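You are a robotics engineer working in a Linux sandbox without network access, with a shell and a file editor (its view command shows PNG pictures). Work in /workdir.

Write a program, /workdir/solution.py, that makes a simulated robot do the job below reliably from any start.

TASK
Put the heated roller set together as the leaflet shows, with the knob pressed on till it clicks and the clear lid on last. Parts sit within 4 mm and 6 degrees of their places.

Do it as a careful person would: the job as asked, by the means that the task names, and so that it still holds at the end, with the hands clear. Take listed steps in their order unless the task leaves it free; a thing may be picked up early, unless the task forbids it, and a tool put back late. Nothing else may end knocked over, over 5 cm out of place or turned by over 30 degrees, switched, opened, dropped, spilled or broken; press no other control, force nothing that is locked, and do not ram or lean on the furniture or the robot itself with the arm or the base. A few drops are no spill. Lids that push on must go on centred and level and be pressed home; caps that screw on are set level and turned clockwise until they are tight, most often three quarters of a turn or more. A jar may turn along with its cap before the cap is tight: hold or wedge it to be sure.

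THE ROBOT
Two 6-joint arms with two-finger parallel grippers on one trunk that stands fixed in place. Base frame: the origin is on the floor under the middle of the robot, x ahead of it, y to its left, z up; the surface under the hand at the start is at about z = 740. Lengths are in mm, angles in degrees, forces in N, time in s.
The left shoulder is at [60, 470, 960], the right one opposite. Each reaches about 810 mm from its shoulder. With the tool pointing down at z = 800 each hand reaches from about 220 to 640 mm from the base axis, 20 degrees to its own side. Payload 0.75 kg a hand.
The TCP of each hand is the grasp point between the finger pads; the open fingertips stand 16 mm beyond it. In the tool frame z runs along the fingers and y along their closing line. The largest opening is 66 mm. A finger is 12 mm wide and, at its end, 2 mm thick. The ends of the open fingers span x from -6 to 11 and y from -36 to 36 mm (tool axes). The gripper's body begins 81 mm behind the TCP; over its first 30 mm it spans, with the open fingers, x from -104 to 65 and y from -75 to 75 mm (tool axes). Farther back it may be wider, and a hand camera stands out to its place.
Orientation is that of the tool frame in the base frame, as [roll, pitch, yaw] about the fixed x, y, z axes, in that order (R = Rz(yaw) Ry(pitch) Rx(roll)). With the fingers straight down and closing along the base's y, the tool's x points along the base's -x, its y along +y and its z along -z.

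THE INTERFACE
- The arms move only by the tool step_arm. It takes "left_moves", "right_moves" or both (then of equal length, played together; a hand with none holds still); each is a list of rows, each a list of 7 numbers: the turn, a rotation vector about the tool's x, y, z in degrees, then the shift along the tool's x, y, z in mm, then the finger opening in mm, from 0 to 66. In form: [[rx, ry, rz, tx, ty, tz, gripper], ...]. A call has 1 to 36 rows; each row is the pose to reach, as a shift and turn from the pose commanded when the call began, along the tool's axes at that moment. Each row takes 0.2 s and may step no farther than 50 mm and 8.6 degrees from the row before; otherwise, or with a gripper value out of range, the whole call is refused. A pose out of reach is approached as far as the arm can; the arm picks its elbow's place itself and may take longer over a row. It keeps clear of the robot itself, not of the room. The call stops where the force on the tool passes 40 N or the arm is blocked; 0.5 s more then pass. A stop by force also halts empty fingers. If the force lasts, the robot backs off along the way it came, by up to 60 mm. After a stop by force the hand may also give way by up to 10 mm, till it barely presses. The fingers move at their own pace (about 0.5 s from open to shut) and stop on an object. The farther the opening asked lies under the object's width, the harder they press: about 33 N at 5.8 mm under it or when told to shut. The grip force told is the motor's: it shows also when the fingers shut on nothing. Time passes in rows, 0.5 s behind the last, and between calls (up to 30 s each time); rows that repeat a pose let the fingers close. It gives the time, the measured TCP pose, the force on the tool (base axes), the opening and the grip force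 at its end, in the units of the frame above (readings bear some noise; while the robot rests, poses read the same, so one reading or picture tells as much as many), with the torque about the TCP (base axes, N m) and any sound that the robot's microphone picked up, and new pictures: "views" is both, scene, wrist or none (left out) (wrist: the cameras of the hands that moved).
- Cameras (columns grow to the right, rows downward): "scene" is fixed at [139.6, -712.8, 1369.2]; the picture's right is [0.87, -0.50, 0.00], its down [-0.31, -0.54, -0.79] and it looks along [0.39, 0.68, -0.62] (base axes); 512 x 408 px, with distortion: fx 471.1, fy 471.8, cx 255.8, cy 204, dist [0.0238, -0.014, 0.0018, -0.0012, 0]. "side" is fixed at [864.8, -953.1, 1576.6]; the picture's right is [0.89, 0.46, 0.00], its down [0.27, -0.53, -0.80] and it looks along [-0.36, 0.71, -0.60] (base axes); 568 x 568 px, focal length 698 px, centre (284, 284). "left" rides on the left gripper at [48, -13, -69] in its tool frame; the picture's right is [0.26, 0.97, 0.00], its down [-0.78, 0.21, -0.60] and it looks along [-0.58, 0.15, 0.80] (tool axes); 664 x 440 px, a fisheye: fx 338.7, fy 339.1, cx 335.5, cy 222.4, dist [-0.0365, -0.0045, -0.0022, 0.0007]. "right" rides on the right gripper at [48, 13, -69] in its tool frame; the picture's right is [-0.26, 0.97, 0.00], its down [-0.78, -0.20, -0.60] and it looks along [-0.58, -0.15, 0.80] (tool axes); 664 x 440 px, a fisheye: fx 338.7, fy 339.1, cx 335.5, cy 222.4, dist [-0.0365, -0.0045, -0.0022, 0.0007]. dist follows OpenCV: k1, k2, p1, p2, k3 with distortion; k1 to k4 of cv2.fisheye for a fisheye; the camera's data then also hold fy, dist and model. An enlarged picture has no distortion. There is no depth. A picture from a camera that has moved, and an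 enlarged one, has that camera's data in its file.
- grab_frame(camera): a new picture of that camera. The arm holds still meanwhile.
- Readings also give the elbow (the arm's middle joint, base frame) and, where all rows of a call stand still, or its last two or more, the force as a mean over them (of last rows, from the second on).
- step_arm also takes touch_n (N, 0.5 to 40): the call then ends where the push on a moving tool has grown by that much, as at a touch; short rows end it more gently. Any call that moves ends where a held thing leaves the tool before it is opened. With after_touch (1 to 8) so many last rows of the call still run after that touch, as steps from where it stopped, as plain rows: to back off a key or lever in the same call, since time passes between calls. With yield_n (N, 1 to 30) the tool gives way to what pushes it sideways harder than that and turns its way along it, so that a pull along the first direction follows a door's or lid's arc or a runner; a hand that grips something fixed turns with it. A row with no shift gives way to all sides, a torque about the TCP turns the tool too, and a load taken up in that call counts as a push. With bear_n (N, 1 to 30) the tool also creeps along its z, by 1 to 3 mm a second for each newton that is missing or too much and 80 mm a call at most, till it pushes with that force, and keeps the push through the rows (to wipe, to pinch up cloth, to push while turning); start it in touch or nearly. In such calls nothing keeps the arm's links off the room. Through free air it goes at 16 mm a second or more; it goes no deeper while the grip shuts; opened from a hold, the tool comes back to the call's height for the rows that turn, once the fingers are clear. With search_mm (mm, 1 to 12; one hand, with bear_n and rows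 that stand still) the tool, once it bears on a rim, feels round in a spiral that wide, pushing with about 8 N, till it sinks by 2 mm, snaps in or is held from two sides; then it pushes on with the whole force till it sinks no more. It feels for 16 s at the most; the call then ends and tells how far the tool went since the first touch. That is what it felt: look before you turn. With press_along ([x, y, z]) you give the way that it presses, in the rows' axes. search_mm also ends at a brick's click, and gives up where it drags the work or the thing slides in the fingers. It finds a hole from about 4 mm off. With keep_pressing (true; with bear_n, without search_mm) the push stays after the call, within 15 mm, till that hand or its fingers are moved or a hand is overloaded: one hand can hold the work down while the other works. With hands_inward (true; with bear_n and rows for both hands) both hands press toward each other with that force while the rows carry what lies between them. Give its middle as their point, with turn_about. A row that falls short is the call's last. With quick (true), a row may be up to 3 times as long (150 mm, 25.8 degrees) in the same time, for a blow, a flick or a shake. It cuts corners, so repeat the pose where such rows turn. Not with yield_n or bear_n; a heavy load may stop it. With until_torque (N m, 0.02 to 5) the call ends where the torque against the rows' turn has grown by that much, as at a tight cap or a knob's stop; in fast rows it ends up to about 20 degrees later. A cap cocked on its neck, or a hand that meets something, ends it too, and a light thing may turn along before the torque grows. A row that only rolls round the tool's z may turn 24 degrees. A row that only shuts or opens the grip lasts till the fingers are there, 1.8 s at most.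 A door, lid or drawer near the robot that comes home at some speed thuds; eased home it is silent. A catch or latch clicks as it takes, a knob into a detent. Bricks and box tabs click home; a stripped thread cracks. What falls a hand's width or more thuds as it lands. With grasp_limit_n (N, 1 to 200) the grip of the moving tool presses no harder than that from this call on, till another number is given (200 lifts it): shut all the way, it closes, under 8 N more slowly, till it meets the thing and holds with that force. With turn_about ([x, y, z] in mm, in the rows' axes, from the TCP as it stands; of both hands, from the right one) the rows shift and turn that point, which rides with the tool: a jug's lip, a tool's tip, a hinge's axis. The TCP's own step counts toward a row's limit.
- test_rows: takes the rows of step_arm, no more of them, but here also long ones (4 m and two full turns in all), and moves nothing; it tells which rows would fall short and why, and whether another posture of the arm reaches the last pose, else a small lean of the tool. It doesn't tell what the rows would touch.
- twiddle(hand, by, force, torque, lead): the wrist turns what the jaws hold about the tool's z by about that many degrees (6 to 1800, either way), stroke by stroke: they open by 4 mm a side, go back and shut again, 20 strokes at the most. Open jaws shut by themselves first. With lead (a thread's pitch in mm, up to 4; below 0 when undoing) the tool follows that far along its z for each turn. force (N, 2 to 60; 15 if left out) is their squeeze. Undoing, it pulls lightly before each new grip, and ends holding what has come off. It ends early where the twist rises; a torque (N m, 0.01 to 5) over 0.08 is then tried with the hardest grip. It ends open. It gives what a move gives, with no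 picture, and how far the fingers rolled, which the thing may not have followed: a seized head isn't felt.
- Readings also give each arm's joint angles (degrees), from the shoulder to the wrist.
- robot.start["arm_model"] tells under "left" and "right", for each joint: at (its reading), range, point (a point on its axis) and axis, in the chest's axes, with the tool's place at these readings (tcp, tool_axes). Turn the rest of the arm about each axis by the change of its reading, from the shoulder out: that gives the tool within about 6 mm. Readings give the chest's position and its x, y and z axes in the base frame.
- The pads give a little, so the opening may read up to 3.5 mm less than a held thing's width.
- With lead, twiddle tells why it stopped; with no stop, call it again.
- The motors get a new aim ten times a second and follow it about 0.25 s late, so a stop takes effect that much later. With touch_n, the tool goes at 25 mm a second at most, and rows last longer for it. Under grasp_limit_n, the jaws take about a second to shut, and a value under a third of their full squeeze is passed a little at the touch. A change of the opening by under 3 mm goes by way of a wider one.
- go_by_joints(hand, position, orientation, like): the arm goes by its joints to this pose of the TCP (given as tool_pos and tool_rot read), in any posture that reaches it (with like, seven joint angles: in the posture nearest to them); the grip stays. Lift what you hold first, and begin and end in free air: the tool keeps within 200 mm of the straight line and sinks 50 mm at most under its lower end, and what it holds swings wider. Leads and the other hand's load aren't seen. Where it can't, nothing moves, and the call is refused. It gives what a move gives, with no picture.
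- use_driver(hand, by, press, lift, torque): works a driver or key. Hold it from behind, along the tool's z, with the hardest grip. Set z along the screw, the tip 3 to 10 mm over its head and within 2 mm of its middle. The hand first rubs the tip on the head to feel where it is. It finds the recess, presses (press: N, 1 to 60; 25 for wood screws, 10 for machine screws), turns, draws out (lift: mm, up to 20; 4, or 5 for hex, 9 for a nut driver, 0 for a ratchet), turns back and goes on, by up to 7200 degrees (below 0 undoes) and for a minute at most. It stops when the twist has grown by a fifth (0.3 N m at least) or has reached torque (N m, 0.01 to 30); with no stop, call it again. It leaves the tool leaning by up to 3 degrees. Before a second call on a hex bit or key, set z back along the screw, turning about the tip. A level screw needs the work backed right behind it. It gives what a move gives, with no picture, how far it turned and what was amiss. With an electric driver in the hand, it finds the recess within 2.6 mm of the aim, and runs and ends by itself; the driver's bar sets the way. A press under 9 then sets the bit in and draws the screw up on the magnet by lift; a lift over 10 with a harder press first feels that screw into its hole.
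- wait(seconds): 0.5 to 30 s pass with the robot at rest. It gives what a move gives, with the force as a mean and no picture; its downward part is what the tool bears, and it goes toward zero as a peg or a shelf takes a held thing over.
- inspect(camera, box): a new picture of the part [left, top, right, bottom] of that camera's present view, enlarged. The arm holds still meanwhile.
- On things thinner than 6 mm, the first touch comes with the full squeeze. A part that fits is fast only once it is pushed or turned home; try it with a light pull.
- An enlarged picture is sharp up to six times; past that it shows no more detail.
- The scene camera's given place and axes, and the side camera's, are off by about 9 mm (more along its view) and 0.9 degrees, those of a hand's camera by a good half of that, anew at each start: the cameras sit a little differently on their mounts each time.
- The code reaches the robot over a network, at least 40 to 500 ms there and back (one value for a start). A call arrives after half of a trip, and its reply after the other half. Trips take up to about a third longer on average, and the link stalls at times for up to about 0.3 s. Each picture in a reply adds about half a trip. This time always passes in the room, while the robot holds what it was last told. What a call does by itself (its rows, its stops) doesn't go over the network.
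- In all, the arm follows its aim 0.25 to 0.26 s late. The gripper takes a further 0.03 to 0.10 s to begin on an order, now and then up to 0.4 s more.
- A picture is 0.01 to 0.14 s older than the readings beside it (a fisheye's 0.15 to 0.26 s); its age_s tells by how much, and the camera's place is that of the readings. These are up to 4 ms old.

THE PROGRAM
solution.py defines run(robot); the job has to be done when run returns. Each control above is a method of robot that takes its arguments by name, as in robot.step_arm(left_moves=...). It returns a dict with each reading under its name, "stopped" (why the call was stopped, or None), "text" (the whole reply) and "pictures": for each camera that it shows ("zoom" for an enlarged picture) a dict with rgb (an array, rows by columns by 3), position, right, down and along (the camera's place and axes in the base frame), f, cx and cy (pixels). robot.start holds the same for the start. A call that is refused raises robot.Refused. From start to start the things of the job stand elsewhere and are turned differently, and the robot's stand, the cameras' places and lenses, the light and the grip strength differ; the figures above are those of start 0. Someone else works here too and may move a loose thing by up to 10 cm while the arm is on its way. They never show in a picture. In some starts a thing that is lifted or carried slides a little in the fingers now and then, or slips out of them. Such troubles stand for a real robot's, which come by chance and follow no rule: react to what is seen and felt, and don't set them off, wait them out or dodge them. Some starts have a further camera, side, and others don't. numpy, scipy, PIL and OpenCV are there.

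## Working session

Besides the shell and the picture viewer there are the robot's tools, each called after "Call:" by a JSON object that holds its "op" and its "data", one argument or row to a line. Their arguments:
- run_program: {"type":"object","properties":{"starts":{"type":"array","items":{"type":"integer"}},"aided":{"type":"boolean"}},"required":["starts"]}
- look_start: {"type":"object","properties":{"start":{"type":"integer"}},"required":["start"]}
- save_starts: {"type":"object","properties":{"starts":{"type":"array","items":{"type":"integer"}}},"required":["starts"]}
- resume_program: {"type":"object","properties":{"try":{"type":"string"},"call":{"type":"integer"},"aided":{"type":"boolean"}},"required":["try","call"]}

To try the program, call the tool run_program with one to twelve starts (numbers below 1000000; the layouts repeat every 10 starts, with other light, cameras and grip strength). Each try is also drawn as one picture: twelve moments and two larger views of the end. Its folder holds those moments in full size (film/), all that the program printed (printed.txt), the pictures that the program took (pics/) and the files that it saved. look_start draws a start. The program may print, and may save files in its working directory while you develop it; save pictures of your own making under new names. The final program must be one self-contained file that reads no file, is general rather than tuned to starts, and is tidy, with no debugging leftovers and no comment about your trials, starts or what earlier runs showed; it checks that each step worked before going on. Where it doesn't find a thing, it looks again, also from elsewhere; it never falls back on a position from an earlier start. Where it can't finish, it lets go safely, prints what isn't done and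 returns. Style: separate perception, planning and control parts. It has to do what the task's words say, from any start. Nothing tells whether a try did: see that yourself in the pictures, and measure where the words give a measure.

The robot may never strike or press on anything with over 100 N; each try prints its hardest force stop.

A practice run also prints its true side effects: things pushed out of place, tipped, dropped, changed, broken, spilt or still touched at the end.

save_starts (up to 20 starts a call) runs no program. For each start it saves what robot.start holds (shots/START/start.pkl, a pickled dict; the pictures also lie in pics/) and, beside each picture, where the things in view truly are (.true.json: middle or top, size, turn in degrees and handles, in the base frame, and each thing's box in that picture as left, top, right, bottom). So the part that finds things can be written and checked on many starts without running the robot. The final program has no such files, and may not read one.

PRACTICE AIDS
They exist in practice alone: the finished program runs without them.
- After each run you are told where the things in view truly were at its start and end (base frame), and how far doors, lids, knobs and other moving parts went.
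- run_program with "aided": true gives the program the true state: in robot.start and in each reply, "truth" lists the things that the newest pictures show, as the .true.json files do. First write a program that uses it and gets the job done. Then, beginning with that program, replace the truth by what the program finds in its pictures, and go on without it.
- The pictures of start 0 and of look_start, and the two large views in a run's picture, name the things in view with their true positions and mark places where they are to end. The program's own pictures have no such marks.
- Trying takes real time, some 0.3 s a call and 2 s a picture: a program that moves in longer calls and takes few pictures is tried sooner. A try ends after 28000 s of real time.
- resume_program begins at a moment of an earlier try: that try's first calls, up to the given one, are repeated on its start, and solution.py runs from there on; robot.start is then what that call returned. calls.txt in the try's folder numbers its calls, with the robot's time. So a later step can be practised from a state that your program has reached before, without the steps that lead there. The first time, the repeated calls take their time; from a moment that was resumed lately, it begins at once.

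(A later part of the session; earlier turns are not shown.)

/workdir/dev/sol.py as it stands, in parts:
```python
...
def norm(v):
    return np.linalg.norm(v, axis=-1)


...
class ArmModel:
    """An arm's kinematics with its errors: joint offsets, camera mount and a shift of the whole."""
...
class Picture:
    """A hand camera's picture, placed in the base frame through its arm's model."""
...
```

```bash
cd /workdir && cat src/20_robot.py src/30_things.py src/40_vision.py
```

```text
# ======================================================================================
# What is known of the robot
# ======================================================================================

SIDE_SIGN = {"left": 1, "right": -1}
UPPER_ARM, FOREARM, HAND = np.array([59.55, 0.0, 300.0]), 300.0, 199.9
WRIST_TO_TOOL = rot(EY, 90)
JOINT_LOW = np.array([-100, -90, 19, -120, 14, -170])
JOINT_HIGH = np.array([100, 67.5, 165, 120, 121, 170])
FULL_OPENING = 66.0


def shoulder(side):
    return np.array([60.0, 470.0 * SIDE_SIGN[side], 960.0])


def forward(side, q):
    """The tool's pose at these joint angles."""
    m = -SIDE_SIGN[side]
    R = rot(EZ, m * q[..., 0]) @ rot(EY, q[..., 1])
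    p = shoulder(side) + R @ UPPER_ARM
    R = R @ rot(EY, q[..., 2] - 90)
    p = p + FOREARM * R[..., 0]
    R = R @ rot(EX, m * q[..., 3]) @ rot(EY, q[..., 4]) @ rot(EX, m * q[..., 5])
    return pose(p + HAND * R[..., 0], R @ WRIST_TO_TOOL)


def inverse(side, T):
    """The joint angles for a tool pose, elbow up; out of reach, the elbow comes out straight."""
    m = -SIDE_SIGN[side]
    wrist = T[..., :3, 3] - HAND * T[..., :3, 2] - shoulder(side)
    upper, crank = norm(UPPER_ARM), angle(UPPER_ARM, EZ)
    bend = np.arccos(np.clip((norm(wrist) ** 2 - upper ** 2 - FOREARM ** 2) / (2 * upper * FOREARM), -1, 1))
    lift = angle(wrist, EZ) - crank - np.degrees(np.arctan2(FOREARM * np.sin(bend), upper + FOREARM * np.cos(bend)))
    waist, elbow = heading(wrist), np.degrees(bend) + crank
    W = rot(EY, 90 - lift - elbow) @ rot(EZ, -waist) @ T[..., :3, :3] @ WRIST_TO_TOOL.T
    twist = np.degrees(np.arctan2(W[..., 1, 0], -W[..., 2, 0]))
    roll = np.degrees(np.arctan2(W[..., 0, 1], W[..., 0, 2]))
    return np.stack([m * waist, lift, elbow, m * twist, angle(W[..., 0], EX), m * roll], -1)


def jacobian(side, q, tool=np.eye(4)):
    """Shift and turn of a frame on the tool for one degree of each joint; 6 x 6."""
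    return offset(forward(side, q) @ tool, forward(side, q + 0.01 * np.eye(6)) @ tool).T / 0.01


def joint_room(q):
    """How far the joints are from the ends of their useful ranges; negative beyond them."""
    return np.minimum(q - JOINT_LOW, JOINT_HIGH - q).min(-1)


class ArmModel:
    """An arm's kinematics with its errors: joint offsets, camera mount and a shift of the whole."""

    SPREAD = np.array([1, 1, 1, 2, 2, 4, 3.5, 3.5, 3.5, 0.6, 0.6, 0.6, 0.3, 0.3, 0.3])

    def __init__(self, side, errors=np.zeros(15)):
        self.side, self.errors = side, errors
        s = SIDE_SIGN[side]
        along, right = unit(np.array([-0.577, 0.1518 * s, 0.8025])), unit(np.array([0.2544 * s, 0.9671, 0]))
        self.nominal_mount = pose((48.2, -12.8 * s, -69.3), np.stack([right, np.cross(along, right), along], 1))

    @property
    def mount(self):
        return nudged(self.nominal_mount, self.errors[6:12])

    def tool(self, q):
        """Where the tool truly is when the motors read q."""
        return shifted(forward(self.side, q + self.errors[:6]), self.errors[12:])

    def camera(self, q):
        return self.tool(q) @ self.mount

    def joints(self, T):
        """What the motors read when the tool truly is at T."""
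        return inverse(self.side, shifted(T, -self.errors[12:])) - self.errors[:6]


def section(z, x, y):
    return box(x, y, [z])


FINGER_SECTIONS = [section(16.5, (-2.5, 8.5), (0, 2)), section(0, (-7, 10.5), (0, 7)),
                   section(-40, (-24, 20), (3, 27)), section(-50, (-28, 28), (4, 27)),
                   section(-74, (-22, 22), (5, 27))]
FINGER = Shape([np.r_[a, b] for a, b in zip(FINGER_SECTIONS, FINGER_SECTIONS[1:])])
PALM = Shape([box((-21, 21), (-76, 76), (-100, -73)), box((-40, 35), (-45, 45), (-140, -85)),
              box((-43, 43), (-43, 43), (-230, -130)), box((-116, -58), (-26, 26), (-140, -94)),
              box((-60, -38), (-20, 20), (-150, -110))], step=8)
CAMERA_HOUSING = {side: Shape([box((39, 67), (-13 * s - 13, -13 * s + 13), (-92, -66)),
                               box((20, 55), (-13 * s - 8, -13 * s + 8), (-105, -80))], step=4)
                  for side, s in SIDE_SIGN.items()}
PLATFORM = Shape([box((-300, 172), (-750, 750), (770, 835))], step=500)


def finger_poses(opening):
    """Each finger's frame in the tool's; the second is a mirror image of the first."""
    return [pose((0, s * opening / 2, 0), np.diag([1.0, s, 1.0])) for s in (1, -1)]


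def hand_points(side, opening):
    """Points on the skin of the hand, in the tool frame."""
    near = FINGER.skin(3.0)
    finger = np.r_[near[near[:, 2] > -25], FINGER.skin(7.0)]
    fingers = [apply(T, finger) for T in finger_poses(opening)]
    return np.concatenate(fingers + [PALM.skin(14.0), CAMERA_HOUSING[side].skin(6.0)])


# ======================================================================================
# What is known of the roller set
# ======================================================================================

# The heater's frame: origin on the deck, x away from the dial, y along the rows of posts.
MAT_LEVEL, TABLE_LEVEL, BODY_LEVEL = -45.0, -53.0, -8.0
POST_HEIGHT, RING_HALF_WIDTH = 50.0, 2.9
POSTS = {"large roller": [(53.0, 87.0 - 58 * k) for k in range(4)],
         "medium roller": [(0.0, 90.0 - 53 * k) for k in range(3)],
         "small roller": [(-50.0, 90.0 - 53 * k) for k in range(3)]}
ROLLER_RADIUS = {"large roller": 18.0, "medium roller": 15.0, "small roller": 12.0}
ROLLER_COLOUR = {"large roller": "purple", "medium roller": "teal", "small roller": "pink"}


class Rings:
    """The coloured rings printed round one row of posts."""

    def __init__(self, row):
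        self.colour = ROLLER_COLOUR[row]
        spokes = disc(1, 0, sides=36)
        sides = [(centre, s) for centre in POSTS[row] for s in (1, -1)]
        self.edge = np.concatenate([disc(ROLLER_RADIUS[row] + s * RING_HALF_WIDTH, 0, c, 36) for c, s in sides])
        self.outward = np.concatenate([s * spokes for _, s in sides])

    def edges_from(self, eye):
        along = np.cross(EZ, self.outward)
        out = unit(np.cross(along, eye - self.edge))
        out *= np.sign((out * self.outward).sum(1))[:, None]
        return self.edge, out


RINGS = [Rings(row) for row in POSTS]


# ======================================================================================
# Perception: pictures, and fitting known shapes to them
# ======================================================================================

class Picture:
    """A hand camera's picture, placed in the base frame through its arm's model."""

    LENS_RADIUS = 340

    def __init__(self, data, model, joints, opening):
        self.rgb, self.model, self.joints, self.opening = np.asarray(data["rgb"]), model, joints, opening
        self.focal = np.array([data["f"], data.get("fy", data["f"])], float)
        self.centre = np.array([data["cx"], data["cy"]], float)
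        self.fisheye = np.r_[1, data["dist"]] if data.get("model") == "fisheye" else None
        self.place()

    def place(self):
        self.pose = self.model.camera(self.joints)
        self.eye, self.tool = self.pose[:3, 3], self.model.tool(self.joints)

    def project(self, points):
        local = (points - self.eye) @ self.pose[:3, :3]
        if self.fisheye is None:
            return local[..., :2] / np.maximum(local[..., 2:], 1e-3) * self.focal + self.centre
        across = np.maximum(np.hypot(local[..., 0], local[..., 1]), 1e-9)
        theta = np.arctan2(across, local[..., 2])
        bent = theta * np.polyval(self.fisheye[::-1], np.minimum(theta, 1.3) ** 2)
        return local[..., :2] * (bent / across)[..., None] * self.focal + self.centre

    def rays(self, pixels):
        u = (pixels - self.centre) / self.focal
        if self.fisheye is not None:
            theta = bent = np.maximum(norm(u), 1e-9)
            for _ in range(6):
                theta = bent / np.polyval(self.fisheye[::-1], theta ** 2)
            u = u * (np.tan(theta) / bent)[..., None]
        return unit(np.concatenate([u, np.ones_like(u[..., :1])], -1)) @ self.pose[:3, :3].T

    def clear(self):
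        """1 where the picture shows the room, 0 where the fingers or the lens's rim are."""
        rows, columns = self.rgb.shape[:2]
        pixels = np.stack(np.meshgrid(np.arange(1.5, columns, 4), np.arange(1.5, rows, 4)), -1)
        far = self.eye + 200 * self.rays(pixels.reshape(-1, 2))
        hidden = hidden_by_fingers(self.tool, self.opening, self.eye, far).reshape(pixels.shape[:2])
        if self.fisheye is not None:
            hidden |= norm(pixels - self.centre) > self.LENS_RADIUS
        return cv2.resize((~hidden).astype(np.float32), (columns, rows), interpolation=cv2.INTER_NEAREST)

    def sample(self, image, points):
        """The image's values where the points appear, and whether they do."""
        pixels = self.project(points).reshape(-1, 2)
        count, width = len(pixels), 1024
        grid = np.resize(np.clip(pixels, -9, 9999), (count // width + 1, width, 2)).astype(np.float32)
        values, seen = (cv2.remap(i, grid, None, cv2.INTER_LINEAR) for i in (image, self.clear))
        shape = points.shape[:-1]
        return (values.reshape((-1,) + image.shape[2:])[:count].reshape(shape + image.shape[2:]),
                seen.ravel()[:count].reshape(shape) > 0.99)

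    @functools.lru_cache(maxsize=64)
    def tint(self, colour):
        """How strongly each pixel leans toward a colour, whatever its brightness."""
        rgb = cv2.GaussianBlur(self.rgb.astype(np.float32), (0, 0), 0.6)
        return (rgb @ np.float32(TINTS[colour])) / (cv2.GaussianBlur(rgb.mean(-1), (0, 0), 6) + 25)


TINTS = {"purple": (0.2, -1, 0.8), "teal": (-1, 0.8, 0.2), "pink": (1, -0.8, -0.2)}


def hidden_by_fingers(tool, opening, eye, points, margin=1.0):
    hidden = np.zeros(len(points), bool)
    for finger in finger_poses(opening):
        back = inv(tool @ finger)
        hidden |= FINGER.hides(apply(back, eye), apply(back, points), margin)
    return hidden


def find_edges(picture, model, T, reach):
    """Looks across each of the model's edges, up to the reach, for the edge in the picture.

    Gives the points, the directions looked along, how far along them the edges lie and how clear they are.
    """
    points, out = model.edges_from(apply(inv(T), picture.eye))
    points, out = apply(T, points), out @ T[:3, :3].T
    pixel = norm(T[:3, 3] - picture.eye) / picture.focal[0]
    step = max(pixel / 2, reach / 16)
    half = int(np.ceil(reach / step)) + 2
    shifts = step * np.arange(-half, half + 1)
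    profile, seen = picture.sample(picture.tint(model.colour), points[:, None] + shifts[:, None] * out[:, None])
    drop = (profile[:, :-4] + profile[:, 1:-3] - profile[:, 3:-1] - profile[:, 4:]) / 2
    best = np.clip(drop.argmax(1), 1, drop.shape[1] - 2)
    before, peak, after = (drop[np.arange(len(best)), best + k] for k in (-1, 0, 1))
    found = shifts[best + 2] + step * np.clip((before - after) / (2 * (before - 2 * peak + after) - 1e-9), -1, 1)
    strength = ramp(peak, 0.03, 0.12) * (peak >= np.maximum(before, after))
    keep = seen.all(1)
    return points[keep], out[keep], found[keep], strength[keep], pixel


def fit_pose(models, T, pictures, reaches, spread=(30, 30, 30, 30, 30, 30), prior=None):
    """Moves the pose until the models' edges lie on the pictures'; also gives the share that do.

    The spread, in the outer axes, is how far the pose may well lie from the prior.
    """
    prior = T if prior is None else prior
    stiffness = np.diag(1 / np.array(spread, float) ** 2) if np.ndim(spread) == 1 else np.linalg.inv(spread)
    share = 0.0
    for reach in reaches:
        found = [find_edges(picture, model, T, reach) for picture in pictures for model in models]
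        points, out, miss, strength = (np.concatenate(column) for column in list(zip(*found))[:4])
        if len(points) < 10:
            return T, 0.0
        blur = np.concatenate([np.full(len(f[0]), max(0.6 * f[4], 0.2)) for f in found])
        J = np.c_[out, np.radians(np.cross(points - T[:3, 3], out))]
        x, pull = np.zeros(6), offset(T, prior)
        for slack in (reach, reach / 2, reach / 4, reach / 6, reach / 6):
            weight = strength / (blur ** 2 + slack ** 2 + (miss - J @ x) ** 2 * 2) / 4
            x = np.linalg.solve((J.T * weight) @ J + stiffness, J.T @ (weight * miss) + stiffness @ pull)
        T, share = nudged(T, x), float(np.mean(strength * (np.abs(miss - J @ x) < 2.5 * blur)))
    return T, share


def level_grid(frame, xs, ys, z=0.0):
    """Points of a level grid in a frame; rows run along x."""
    X, Y = np.meshgrid(xs, ys, indexing="ij")
    return apply(frame, np.stack([X, Y, np.full_like(X, z)], -1))


def find_heater(picture, guess, shift, turn):
    """The heater's pose as this picture alone has it, from its rings; None if they aren't seen."""
    cell, half = 2.0, np.array([135.0, 135.0])
    xs, ys = (np.arange(-h - shift, h + shift, cell) for h in half)
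    grid = level_grid(guess, xs, ys)
    views = [picture.sample(picture.tint(rings.colour), grid) for rings in RINGS]
    view = np.stack([np.clip(values, -0.1, 0.5) * seen for values, seen in views], -1).astype(np.float32)
    plane = level_grid(np.eye(4), *(np.arange(-h, h, cell) for h in half))
    best = (-np.inf,)
    for yaw, scale in itertools.product(np.arange(-turn, turn + 1, 3), (0.91, 0.955, 1, 1.045, 1.09)):
        local, layers = plane @ rot(EZ, yaw) / scale, []
        for row, posts in POSTS.items():
            off = np.min([norm(local[..., :2] - post) for post in posts], 0) - ROLLER_RADIUS[row]
            ring, round_it = np.abs(off) < 3, (off > 4) & (off < 9)
            layers.append(ring / ring.sum() - round_it / round_it.sum())
        score = cv2.matchTemplate(view, np.stack(layers, -1).astype(np.float32), cv2.TM_CCORR)
        best = max(best, (score.max(), yaw, scale, np.unravel_index(score.argmax(), score.shape)))
    _, yaw, scale, at = best
    T = guess @ pose((*(np.array(at) * cell - shift), 0), rot(EZ, yaw))
    T = shifted(T, (T[:3, 3] - picture.eye) * (1 / scale - 1))
    T, share = fit_pose(RINGS, T, [picture], (4, 4, 3, 2, 1.5, 1.5))
    return T if share > 0.4 else None


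def sighting_error(model, joints, heater, seen):
    """How far the heater, as the camera has seen it, lies from its pose; in units of the noise."""
    return offset(heater, model.camera(joints) @ seen) / np.array([0.4, 0.4, 0.4, 0.1, 0.1, 0.07])


def calibrate(sightings, models, heater):
    """Fits the arms' errors and the heater's place to sightings (side, joints, heater in camera)."""
    def unpack(x):
        return pose(x[:3], rot(EZ, x[3])), dict(zip(models, x[4:].reshape(len(models), -1)))

    def residuals(x):
        T, errors = unpack(x)
        rows = [errors[side] / ArmModel.SPREAD for side in models] + [[(x[2] + TABLE_LEVEL - 740) / 3]]
        for side in models:
            mine = [s[1:] for s in sightings if s[0] == side]
            if mine:
                joints, seen = map(np.array, zip(*mine))
                rows.append(sighting_error(ArmModel(side, errors[side]), joints, T, seen).ravel())
        return np.concatenate(rows)

    start = np.concatenate([heater[:3, 3], [heading(heater[:3, 0])]] + [m.errors for m in models.values()])
    heater, errors = unpack(least_squares(residuals, start, loss="soft_l1", f_scale=2.0).x)
    for side, model in models.items():
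        model.errors = errors[side]
    return heater
```

```bash
cd /workdir && cat src/60_planning.py src/70_control.py dev/x3.py build.py
```

```text
# ======================================================================================
# Planning
# ======================================================================================

class Relief:
    """The height of whatever stands at each place, to keep the hands above it."""

    CORNER, SIZE = np.array([-150.0, -800.0]), (1100, 1600)

    def __init__(self, pieces):
        self.pieces, self.maps = sorted(pieces, key=lambda piece: piece[:, 2].max()), {}

    def _map(self, margin):
        if margin not in self.maps:
            heights = self.maps[margin] = np.zeros(self.SIZE, np.float32)
            for piece in self.pieces:
                outline = cv2.convexHull(np.round(piece[:, 1::-1] - self.CORNER[::-1]).astype(np.int32))
                cv2.fillConvexPoly(heights, outline, piece[:, 2].max())
                cv2.polylines(heights, [outline], True, piece[:, 2].max(), max(1, 2 * margin))
        return self.maps[margin]

    def height(self, points, margin=0):
        cells = np.clip(np.round(points[..., :2] - self.CORNER).astype(int), 0, np.array(self.SIZE) - 1)
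        return self._map(margin)[cells[..., 0], cells[..., 1]]

    def gap(self, poses, points, margin):
        """For each pose, how far the points are above all things, these grown sideways by the margin."""
        placed = points @ poses[..., :3, :3].swapaxes(-1, -2) + poses[..., None, :3, 3]
        return (placed[..., 2] - self.height(placed, margin)).min(-1)


def eased(t):
    return 0.5 - 0.5 * np.cos(np.pi * np.clip(t, 0, 1))


def plan_swing(model, start, goal, points, relief):
    """A path of joint positions, arched as high as is needed to keep the points clear."""
    def arch(t, lift):
        delay = 0.15 if lift else 0.0
        rise = lift * eased(np.minimum(t, 1 - t) / 0.3)
        path = start + np.outer(eased((t - delay) / (1 - 2 * delay)), goal - start) + np.outer(rise, [0, -1, 0, 0, 0.8, 0])
        return np.clip(path, np.minimum(JOINT_LOW, np.minimum(start, goal)), np.maximum(JOINT_HIGH, np.maximum(start, goal)))

    t, options = np.linspace(0, 1, 61), []
    ends = relief.gap(model.tool(np.array([start, goal])), points, 14)
    wanted = np.minimum(16, np.minimum(ends[0] - 2 + 150 * t ** 2, ends[1] - 2 + 150 * (1 - t) ** 2))
    for lift in (0, 3, 6, 10, 15, 21, 28):
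        tools = model.tool(arch(t, lift))
        options.append((min(0, (relief.gap(tools, points, 14) - wanted).min()), -lift, offset(tools[:-1], tools[1:])))
        if options[-1][0] == 0:
            break
    _, lift, steps = max(options, key=lambda option: option[:2])
    rows = len(steps) * max(norm(steps[:, :3]).max() / 42, norm(steps[:, 3:]).max() / 7.8)
    return arch(np.linspace(0, 1, max(3, int(rows) + 1) + 1)[1:], -lift)


def hand_turn(bearing, lean=0.0, roll=0.0):
    """The tool pointing down, leaning out toward a bearing, its camera on the near side but for the roll."""
    return rot(EZ, bearing) @ rot(EY, 180 - np.asarray(lean, float)) @ rot(EZ, roll)


LOOK_TURNS = np.array([hand_turn(bearing, lean, roll) for lean in (0, 12, 24, 36, 48)
                       for bearing in (range(0, 360, 30) if lean else [0]) for roll in range(0, 360, 30)])
LINE_OF_SIGHT = unit(np.array([0, -0.2, 1.0]))


def viewpoints(model, target, distances):
    """Joint angles at which the camera has the target in the clear part of its picture."""
    aim = np.array([apply(model.mount, d * LINE_OF_SIGHT) for d in distances])
    tools = pose(target - np.einsum("nij,dj->dni", LOOK_TURNS, aim), LOOK_TURNS).reshape(-1, 4, 4)
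    q = model.joints(tools)
    return q[(joint_room(q) > 2) & (q[:, 2] > 28)]


def calibration_views(model, heater, count):
    """Views of the deck that together tell most about the arm's errors."""
    q = viewpoints(model, heater[:3, 3], (230, 280, 340))
    cameras, tools = model.camera(q), model.tool(q)
    q = q[(angle(cameras[:, :3, 3] - heater[:3, 3], EZ) < 48) & (tools[:, 2, 3] > heater[2, 3] + 125)
          & (apply(inv(heater), tools[:, :3, 3])[:, 0] < 40) & (np.abs(tools[:, 1, 3]) < 400)]
    seen = inv(model.camera(q)) @ heater
    changed = [ArmModel(model.side, model.errors + 0.01 * e) for e in np.diag(ArmModel.SPREAD)]
    J = np.stack([sighting_error(m, q, heater, seen) / 0.01 for m in changed], -1)
    gains, known, chosen = J.swapaxes(1, 2) @ J, np.eye(len(changed)), []
    for _ in range(count):
        chosen.append(np.trace(np.linalg.inv(known + gains), axis1=1, axis2=2).argmin())
        known = known + gains[chosen[-1]]
    return sorted(q[chosen], key=lambda joints: abs(joints[5] + 170))


# ======================================================================================
# Control
# ======================================================================================

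class Stopped(Exception):
    """A move ended early, on force or because the load left the hand."""


class Lag:
    """Learns how far each joint comes to rest from its aim, through friction and sag."""

    FRICTION = np.array([0.3, 0.8, 0.5, 0.12, 0.15, 0.3])
    SPREAD = np.outer([0.25, 0.7, 0.45, 0.2, 0.25, 0.25], [0.8, 0.4, 1.4, 0.3])
    LEVER = np.array([12.0, 10.0, 6.0, 3.0, 3.0, 3.0])
    AIM_NOISE = np.array([0.7, 0.7, 0.7, 0.15, 0.15, 0.15])

    def __init__(self, side):
        self.side = side
        self.weights = np.outer(-self.FRICTION, [0, 1, 0, 0])
        self.doubt = np.array([np.diag(s ** 2) for s in self.SPREAD])

    def _terms(self, q, way):
        load = jacobian(self.side, q)[2] / self.LEVER
        return np.c_[np.ones(6), way, load, way * np.abs(load)]

    def expect(self, q, way):
        """The lag at q after moving each joint up (1) or down (-1); 0 gives the middle of its play."""
        return (self._terms(q, way) * self.weights).sum(1)

    def learn(self, q, way, lag):
        noise = 0.08 ** 2 + np.linalg.inv(jacobian(self.side, q)) ** 2 @ self.AIM_NOISE ** 2
        for j, terms in enumerate(self._terms(q, way)):
            if way[j]:
                self.doubt[j] += np.diag((0.05 * self.SPREAD[j]) ** 2)
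                gain = self.doubt[j] @ terms / (terms @ self.doubt[j] @ terms + noise[j])
                self.weights[j] += gain * (lag[j] - terms @ self.weights[j])
                self.doubt[j] -= np.outer(gain, terms @ self.doubt[j])


class Arm:
    """Moves one arm to true poses, making up for its joints' lag, and takes its pictures."""

    ROW_SHIFT, ROW_TURN, ROWS_A_CALL = 45.0, 8.0, 36
    NOTICEABLE = np.array([0.03, 0.06, 0.1, 0.1, 0.1, 0.25])

    def __init__(self, robot, side):
        self.robot, self.side, self.model, self.lag = robot, side, ArmModel(side), Lag(side)
        self.opening = FULL_OPENING
        self._read(robot.start)
        self.aim, self.aim_known = self.joints, False

    def _read(self, reply):
        """Takes in a reply; the finely read tool position sharpens the rounded joint angles."""
        self.reply = reply
        q = np.delete(np.array(reply[self.side + "_joint angles"], float), 2)
        J = jacobian(self.side, q)[:3]
        miss = reply[self.side + "_tool_pos"] - forward(self.side, q)[:3, 3]
        self.joints = q + J.T @ np.linalg.solve(J @ J.T + 4.0 * np.eye(3), miss)
        self.width = float(reply[self.side + "_gripper_width"])
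        self.force = np.array(reply[self.side + "_force"], float)

    @property
    def tool(self):
        return self.model.tool(self.joints)

    def regain(self, q):
        """Goes to q by an absolute command, which makes the commanded pose known again."""
        T = forward(self.side, q)
        angles = Rotation.from_matrix(T[:3, :3]).as_euler("xyz", degrees=True)
        self._read(self.robot.go_by_joints(hand=self.side, position=T[:3, 3].tolist(), orientation=angles.tolist(),
                                           like=np.insert(q, 2, 0).tolist()))
        self.aim, self.aim_known = q, True

    def _send(self, aims, openings, **options):
        """Plays motor aims as rows, split where a step or a call would be too long."""
        rows, last = [], self.aim
        for aim, opening in zip(aims, openings):
            step = offset(forward(self.side, last), forward(self.side, aim))
            parts = int(max(norm(step[:3]) / self.ROW_SHIFT, norm(step[3:]) / self.ROW_TURN)) + 1
            rows += [(q, opening) for q in np.linspace(last, aim, parts + 1)[1:]]
            last = aim
        for k in range(0, len(rows), self.ROWS_A_CALL):
            chunk, origin = rows[k:k + self.ROWS_A_CALL], inv(forward(self.side, self.aim))
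            steps = origin @ forward(self.side, np.array([q for q, _ in chunk]))
            moves = np.c_[rotvec(steps), steps[:, :3, 3], [opening for _, opening in chunk]]
            self._read(self.robot.step_arm(**{self.side + "_moves": moves.tolist()}, **options))
            self.aim, self.opening = chunk[-1]
            if self.reply["stopped"]:
                self.aim, self.aim_known = self.joints, False
                raise Stopped(self.reply["stopped"])

    def follow(self, path, opening=None, free=True, **options):
        """Runs through joint positions, one a row, leading each moving joint by its lag."""
        start = last = self.joints
        aims, way = [], np.zeros(6)
        for q in path:
            moving = np.abs(q - last) > self.NOTICEABLE
            way, last = np.where(moving, np.sign(q - last), way), np.where(moving, q, last)
            aims.append(q - self.lag.expect(q, way))
        self._send(aims, [self.opening if opening is None else opening] * len(aims), **options)
        if free and self.aim_known:
            self.lag.learn(self.joints, way * (np.abs(path[-1] - start) > self.NOTICEABLE), self.joints - self.aim)

    def glide(self, T, step=15.0, opening=None, **options):
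        """Goes to T in a straight line, about a step a row."""
        way = offset(self.tool, T)
        rows = max(2, int(max(norm(way[:3]) / step, norm(way[3:]) / 4)) + 1)
        share = eased(np.arange(1, rows + 1) / rows)
        self.follow(self.model.joints(nudged(self.tool, share[:, None] * way)), opening, **options)

    def settle(self, T, leeway, frame=np.eye(4), tries=8):
        """Corrects until a frame on the tool is within the leeway (across, in height, in turn) of T."""
        scale = 1 / np.array(leeway, float)[[0, 0, 1, 2, 2, 2]]
        for left in range(tries, -1, -1):
            miss = offset(self.tool @ frame, T) * scale
            worst = max(norm(miss[:2]), abs(miss[2]), norm(miss[3:]))
            if worst < 1 or not left:
                return worst < 1
            J = jacobian(self.side, self.joints, frame) * scale[:, None]
            change = np.linalg.solve(J.T @ J + 0.3 * np.eye(6), J.T @ miss)
            moved = np.abs(change) > self.NOTICEABLE
            J[:, ~moved] = 0
            change = np.linalg.solve(J.T @ J + 0.1 * np.eye(6), J.T @ miss)
            self.follow([self.joints + change] * 2)

    def look(self):
        """A picture from the hand's camera, once the arm has come to rest."""
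        self._send([self.aim], [self.opening], views="wrist")
        return Picture(self.reply["pictures"][self.side], self.model, self.joints, self.width)

    def zoom(self, point, radius):
        """An enlarged picture of what lies within the radius of a point."""
        self._send([self.aim], [self.opening])
        frame = Picture(self.robot.start["pictures"][self.side], self.model, self.joints, self.width)
        size = np.array(frame.rgb.shape[1::-1])
        half = int(np.clip(radius * frame.focal[0] / norm(point - frame.eye), 40, size[1] / 2))
        corner = np.clip(frame.project(point) - half, 0, size - 2 * half).astype(int)
        reply = self.robot.inspect(camera=self.side, box=[int(v) for v in (*corner, *(corner + 2 * half))])
        return Picture(reply["pictures"]["zoom"], self.model, self.joints, self.width)


def run(robot):
    import pickle
    np.set_printoptions(suppress=True,precision=2,linewidth=200)
    A={s:Arm(robot,s) for s in SIDE_SIGN}; M={s:A[s].model for s in A}; out=[]
    rel=Relief([box((260,950),(-800,800),[860]),box((760,950),(-800,800),[1100])]+PLATFORM.pieces)
    truth=robot.start['truth'] if 'truth' in robot.start else None
    def go(a,q): a.follow(plan_swing(a.model,a.joints,q,hand_points(a.side,66),rel))
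    def park(a): go(a,inverse(a.side,pose((280,420*SIDE_SIGN[a.side],1050),hand_turn(0))))
    def keep(tag,a,p,extra=None):
        out.append(dict(tag=tag,side=a.side,rgb=p.rgb,focal=p.focal,centre=p.centre,fisheye=p.fisheye,joints=p.joints,opening=p.opening,extra=extra)); return p
    import json,re,os
    k=int(os.getcwd().split('start')[-1])%10
    things={}
    for f in ('side','scene'):
        for kk in (k,k+10):
            for t in json.load(open(f'/workdir/shots/{kk}/pics/000_{f}.true.json'))['things']: things[tuple(t['centre'])]=t
    for a in A.values(): a.regain(a.joints)
    for a in A.values(): park(a)
    H=pose((560,60,793)); S=[]
    def sight(a,turn,shift=50):
        nonlocal H
        p=keep('cal',a,a.look()); T=find_heater(p,H,shift,turn)
        if T is None: print('none'); return
        S.append((a.side,p.joints,inv(p.pose)@T)); H=calibrate(S,M,H)
    for s,a in A.items():
        sg=SIDE_SIGN[s]
        if s=='left': go(a,inverse(s,pose((400,100,1040),hand_turn(0)))); sight(a,30,120)
        for q in calibration_views(a.model,H,7): go(a,q); sight(a,6)
        for x,y in ((320,130),(450,130),(560,220),(600,380),(470,390),(320,390)):
            q=a.model.joints(pose((x,y*sg,1010),hand_turn(-10*sg if x>500 else 0,6 if x>500 else 0)))
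            if joint_room(q)<0: print('skip',x,y,q); continue
            go(a,q); keep('survey',a,a.look())
        n=0
        for t in things.values():
            c=np.array(t['centre'],float)
            if (c[1]>0)!=(s=='left'): continue
            if 'roller' in t['name'] and t['tilt']<5:
                n+=1
                if n>1: continue
            lid='lid' in t['name']; c=c+[0,0,40*lid]
            Q=viewpoints(a.model,c,(280,) if lid else (200,)); C=a.model.camera(Q)[:,:3,3]-c
            ok=(rel.gap(a.model.tool(Q),hand_points(s,66)[::5],14)>-15)&(np.abs(a.model.tool(Q)[:,1,3])<450)&(angle(C,EZ)<40); Q=Q[ok];C=C[ok]
            if not len(Q): print('noview',t); continue
            i=(np.abs(Q-a.joints).max(1)/30+abs(angle(C,EZ)-20)/10).argmin()
            j=(np.abs(Q-Q[i]).max(1)/30+abs(angle(C,C[i])-45)/6).argmin()
            for q in Q[[i,j]]: go(a,q); keep('close',a,a.look() if lid else a.zoom(c,70 if 'rack' in t['name'] else 50),t)
        park(a)
    E=np.array([offset(H,M[s].camera(q)@T) for s,q,T in S])
    print(H[:3,3],round(heading(H[:3,0]),2),len(S),E.std(0)); print(M['left'].errors); print(M['right'].errors)
    pickle.dump(dict(pics=out,H=H,errors={s:M[s].errors for s in M},S=S,things=list(things.values()),lag={s:A[s].lag.weights for s in A}),open('data.pkl','wb'))
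import glob,sys
parts=sorted(glob.glob('/workdir/src/[0-9]*.py'))
s=''.join(open(p).read() for p in parts).rstrip()+'\n'
open('/workdir/dev/sol.py','w').write(s)
if len(sys.argv)>1:
    if sys.argv[1]=='final': open('/workdir/solution.py','w').write(s)
    else: open('/workdir/solution.py','w').write(s+'\n\n'+open(sys.argv[1]).read())
```

View /workdir/start0/pics/000_side.png

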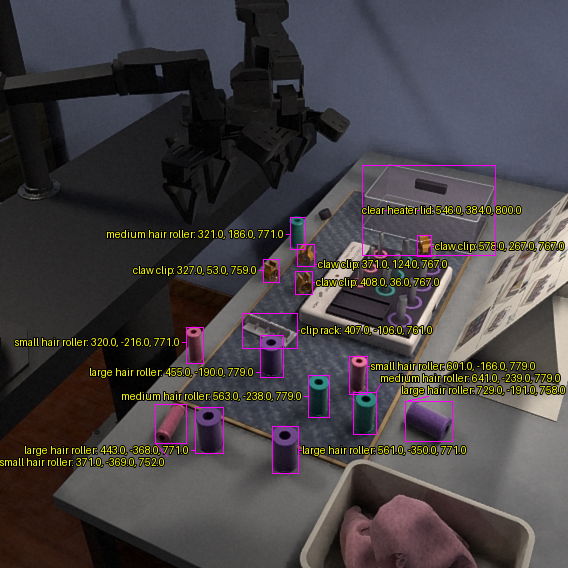

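```bash
cd /workdir && cat dev/mont.py; cat > dev/data.py <<'EOF'
import pickle,glob,sys
sys.path.insert(0,'/workdir/dev')
from sol import *
np.set_printoptions(suppress=True,precision=2,linewidth=200)
DIRS={int(d.split('start')[-1]):d for d in glob.glob('/workdir/runs/01[23]_start*')}
def load(k):
    D=pickle.load(open(DIRS[k]+'/data.pkl','rb'))
    D['M']={s:ArmModel(s,e) for s,e in D['errors'].items()}
    P=[]
    for p in D['pics']:
        d=dict(rgb=p['rgb'],f=p['focal'][0],fy=p['focal'][1],cx=p['centre'][0],cy=p['centre'][1])
        if p['fisheye'] is not None: d.update(model='fisheye',dist=p['fisheye'][1:])
        x=Picture(d,D['M'][p['side']],p['joints'],p['opening']); x.tag=p['tag']; x.extra=p['extra']; P.append(x)
    D['P']=P
    th=[]
    for t in D['things']:
        if not any(u['name']==t['name'] and norm(np.array(u['centre'])-t['centre'])<8 for u in th): th.append(t)
    D['things']=th
    return D
def tile(ims,cols,size=None):
    if size: ims=[cv2.resize(i,size,interpolation=cv2.INTER_AREA) for i in ims]
    h=max(i.shape[0] for i in ims); w=max(i.shape[1] for i in ims)
    out=np.zeros((h*((len(ims)+cols-1)//cols),w*cols,3),np.uint8)
    for n,i in enumerate(ims):
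        if i.ndim==2: i=np.repeat(i[...,None],3,-1)
        out[n//cols*h:n//cols*h+i.shape[0],n%cols*w:n%cols*w+i.shape[1]]=i
    return out
def save(im,name='m'):
    cv2.imwrite(f'/workdir/dev/{name}.png',np.ascontiguousarray(im[...,::-1]))
EOF
python3 build.py; cd dev; python3 -c "
from data import *
D=load(0)
for t in D['things']: print(t)
print([(p.tag,p.rgb.shape) for p in D['P']])
save(tile([p.rgb for p in D['P'] if p.tag=='survey'],3,(531,352)))
"
```

```text
import sys,cv2,numpy as np
def mont(files,out,cols=2,scale=1.0):
    ims=[cv2.imread(f) if isinstance(f,str) else f for f in files]
    ims=[cv2.resize(i,None,fx=scale,fy=scale,interpolation=cv2.INTER_CUBIC if scale>1 else cv2.INTER_AREA) for i in ims]
    h=max(i.shape[0] for i in ims); w=max(i.shape[1] for i in ims)
    rows=(len(ims)+cols-1)//cols
    M=np.zeros((rows*h,cols*w,3),np.uint8)
    for k,i in enumerate(ims):
        M[(k//cols)*h:(k//cols)*h+i.shape[0],(k%cols)*w:(k%cols)*w+i.shape[1]]=i
    cv2.imwrite(out,M)
if __name__=='__main__':
    mont(sys.argv[4:],sys.argv[1],int(sys.argv[2]),float(sys.argv[3]))
{'name': 'large hair roller', 'centre': [561.0, -350.0, 771.0], 'size': [38.0, 36.0, 62.0], 'yaw': -102.0, 'tilt': 0, 'foot_top_z': [740.0, 802.0], 'box': [339, 288, 367, 328]}
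{'name': 'large hair roller', 'centre': [729.0, -191.0, 758.0], 'size': [38.0, 36.0, 62.0], 'yaw': -101.0, 'tilt': 90, 'foot_top_z': [732.0, 784.0], 'box': [362, 226, 395, 246]}
{'name': 'large hair roller', 'centre': [455.0, -190.0, 779.0], 'size': [38.0, 36.0, 62.0], 'yaw': -10.0, 'tilt': 0, 'foot_top_z': [748.0, 810.0], 'box': [254, 242, 273, 278]}
{'name': 'large hair roller', 'centre': [443.0, -368.0, 771.0], 'size': [38.0, 36.0, 62.0], 'yaw': 4.0, 'tilt': 0, 'foot_top_z': [740.0, 802.0], 'box': [285, 315, 310, 357]}
{'name': 'medium hair roller', 'centre': [641.0, -239.0, 779.0], 'size': [32.0, 30.0, 62.0], 'yaw': -177.0, 'tilt': 0, 'foot_top_z': [748.0, 810.0], 'box': [348, 237, 368, 269]}
{'name': 'medium hair roller', 'centre': [321.0, 186.0, 771.0], 'size': [32.0, 30.0, 62.0], 'yaw': 23.0, 'tilt': 0, 'foot_top_z': [740.0, 802.0], 'box': [152, 165, 168, 191]}
{'name': 'medium hair roller', 'centre': [563.0, -238.0, 779.0], 'size': [32.0, 30.0, 62.0], 'yaw': 49.0, 'tilt': 0, 'foot_top_z': [748.0, 810.0], 'box': [314, 246, 334, 279]}
{'name': 'small hair roller', 'centre': [320.0, -216.0, 771.0], 'size': [25.0, 24.0, 62.0], 'yaw': -49.0, 'tilt': 0, 'foot_top_z': [740.0, 802.0], 'box': [193, 275, 209, 307]}
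{'name': 'small hair roller', 'centre': [371.0, -369.0, 752.0], 'size': [25.0, 24.0, 62.0], 'yaw': 10.0, 'tilt': 90, 'foot_top_z': [740.0, 764.0], 'box': [241, 338, 273, 378]}
{'name': 'small hair roller', 'centre': [601.0, -166.0, 779.0], 'size': [25.0, 24.0, 62.0], 'yaw': -5.0, 'tilt': 0, 'foot_top_z': [748.0, 810.0], 'box': [316, 221, 330, 248]}
{'name': 'clip rack', 'centre': [407.0, -106.0, 761.0], 'size': [41.0, 92.0, 26.0], 'yaw': -96.0, 'tilt': 0, 'foot_top_z': [748.0, 774.0], 'box': [205, 237, 251, 260]}
{'name': 'claw clip', 'centre': [371.0, 124.0, 767.0], 'size': [30.0, 18.0, 38.0], 'yaw': 3.0, 'tilt': 0, 'foot_top_z': [748.0, 786.0], 'box': [179, 180, 192, 198]}
{'name': 'claw clip', 'centre': [327.0, 53.0, 759.0], 'size': [30.0, 18.0, 38.0], 'yaw': -104.0, 'tilt': 0, 'foot_top_z': [740.0, 778.0], 'box': [169, 202, 179, 220]}
{'name': 'claw clip', 'centre': [578.0, 267.0, 767.0], 'size': [30.0, 18.0, 38.0], 'yaw': 130.0, 'tilt': 0, 'foot_top_z': [748.0, 786.0]}
{'name': 'claw clip', 'centre': [408.0, 36.0, 767.0], 'size': [30.0, 18.0, 38.0], 'yaw': -127.0, 'tilt': 0, 'foot_top_z': [748.0, 786.0], 'box': [204, 196, 215, 214]}
{'name': 'clear heater lid', 'centre': [546.0, 384.0, 800.0], 'size': [246.0, 166.0, 104.0], 'yaw': -179.0, 'tilt': 0, 'foot_top_z': [748.0, 852.0], 'box': [174, 101, 268, 157]}
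[('cal', (440, 664, 3)), ('cal', (440, 664, 3)), ('cal', (440, 664, 3)), ('cal', (440, 664, 3)), ('cal', (440, 664, 3)), ('cal', (440, 664, 3)), ('cal', (440, 664, 3)), ('cal', (440, 664, 3)), ('survey', (440, 664, 3)), ('survey', (440, 664, 3)), ('survey', (440, 664, 3)), ('survey', (440, 664, 3)), ('survey', (440, 664, 3)), ('survey', (440, 664, 3)), ('close', (664, 664, 3)), ('close', (664, 664, 3)), ('close', (664, 664, 3)), ('close', (664, 664, 3)), ('close', (664, 664, 3)), ('close', (664, 664, 3)), ('close', (664, 664, 3)), ('close', (664, 664, 3)), ('close', (664, 664, 3)), ('close', (664, 664, 3)), ('close', (440, 664, 3)), ('close', (440, 664, 3)), ('cal', (440, 664, 3)), ('cal', (440, 664, 3)), ('cal', (440, 664, 3)), ('cal', (440, 664, 3)), ('cal', (440, 664, 3)), ('cal', (440, 664, 3)), ('cal', (440, 664, 3)), ('survey', (440, 664, 3)), ('survey', (440, 664, 3)), ('survey', (440, 664, 3)), ('survey', (440, 664, 3)), ('survey', (440, 664, 3)), ('survey', (440, 664, 3)), ('close', (664, 664, 3)), ('close', (664, 664, 3)), ('close', (664, 664, 3)), ('close', (664, 664, 3)), ('close', (664, 664, 3)), ('close', (664, 664, 3)), ('close', (664, 664, 3)), ('close', (664, 664, 3))]
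```

View /workdir/dev/m.png

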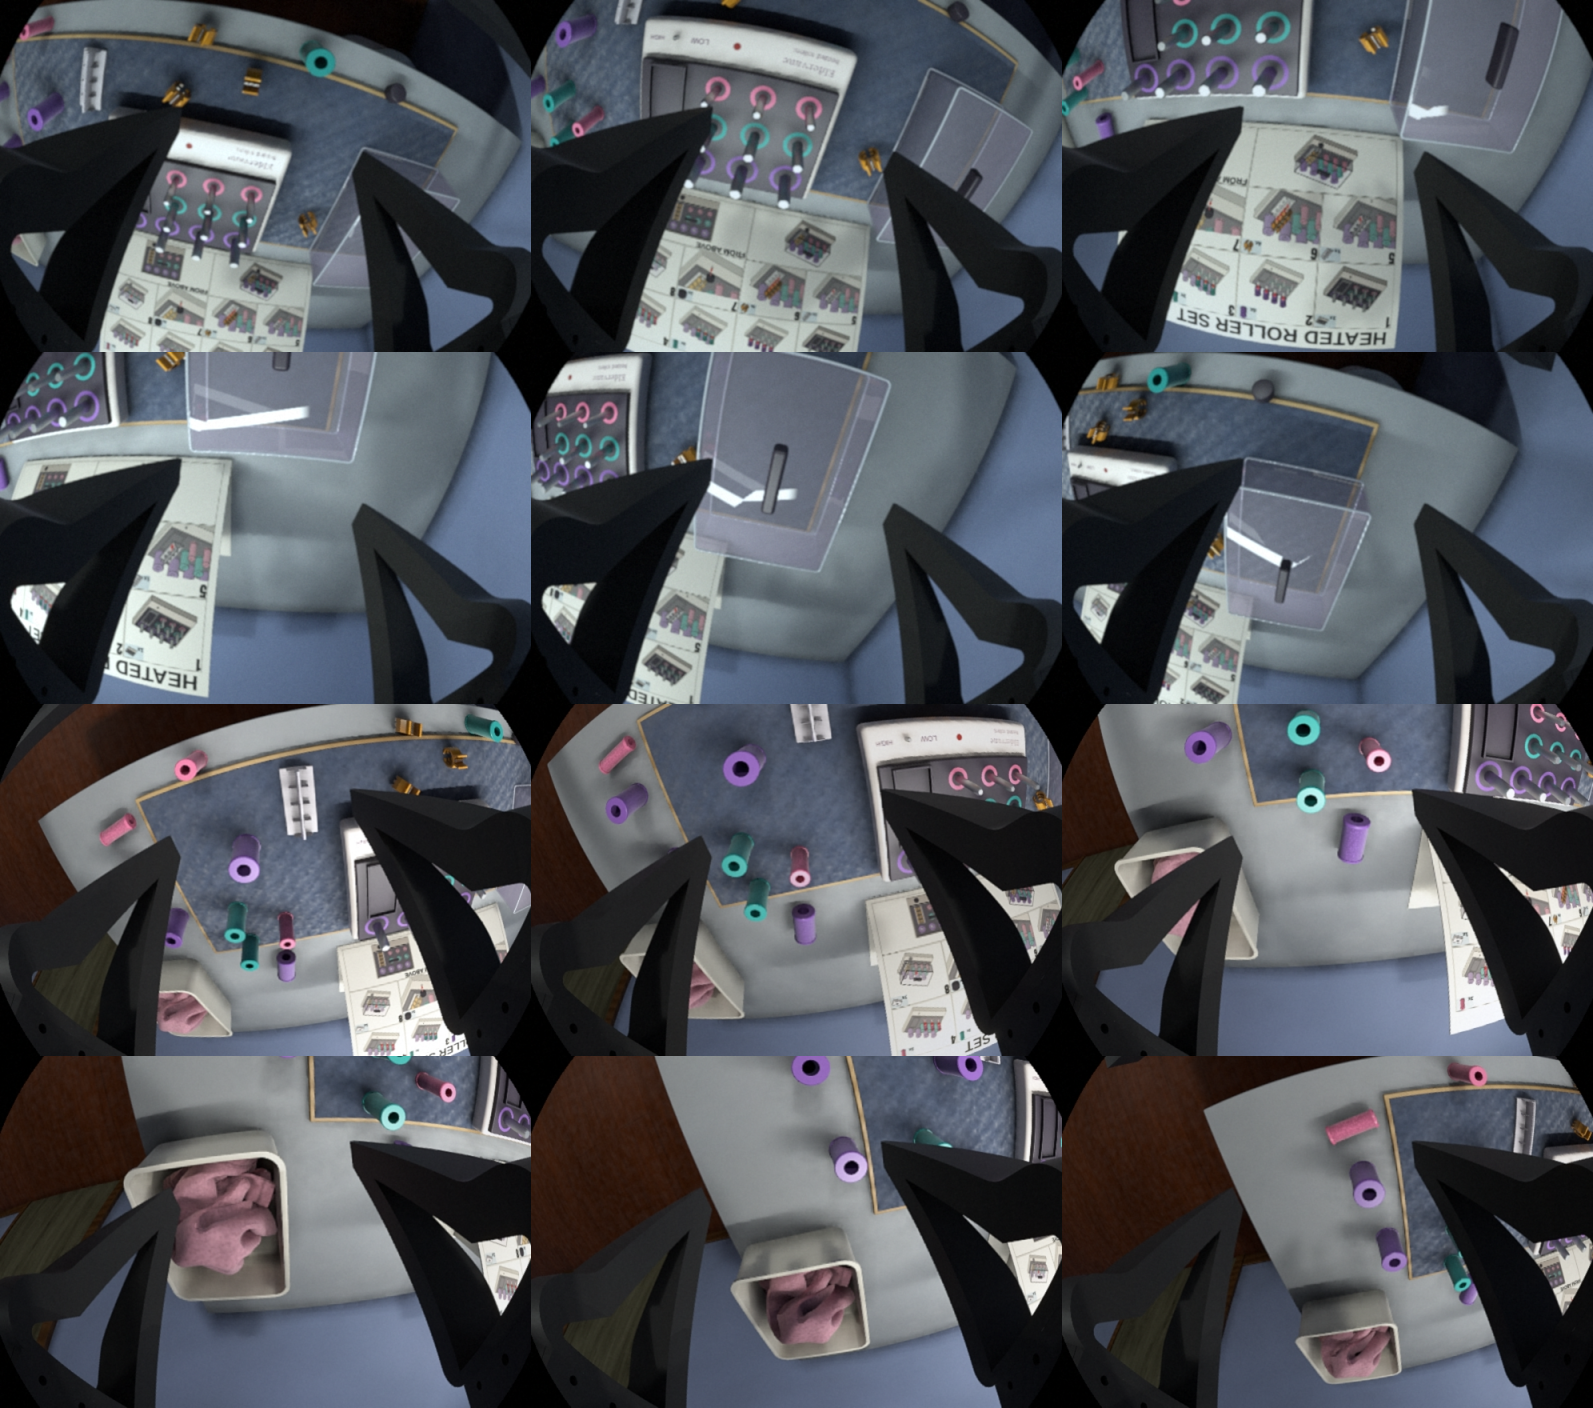

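```bash
cd /workdir/dev; python3 -c "
from data import *
ims=[]
for k in (0,2,6,19):
    D=load(k)
    c=[p.rgb for p in D['P'] if p.tag=='close' and 'lid' not in p.extra['name']]
    ims+=c[:16]
save(tile(ims[:48],8,(200,200)))
"
```

```text
(no output)
```

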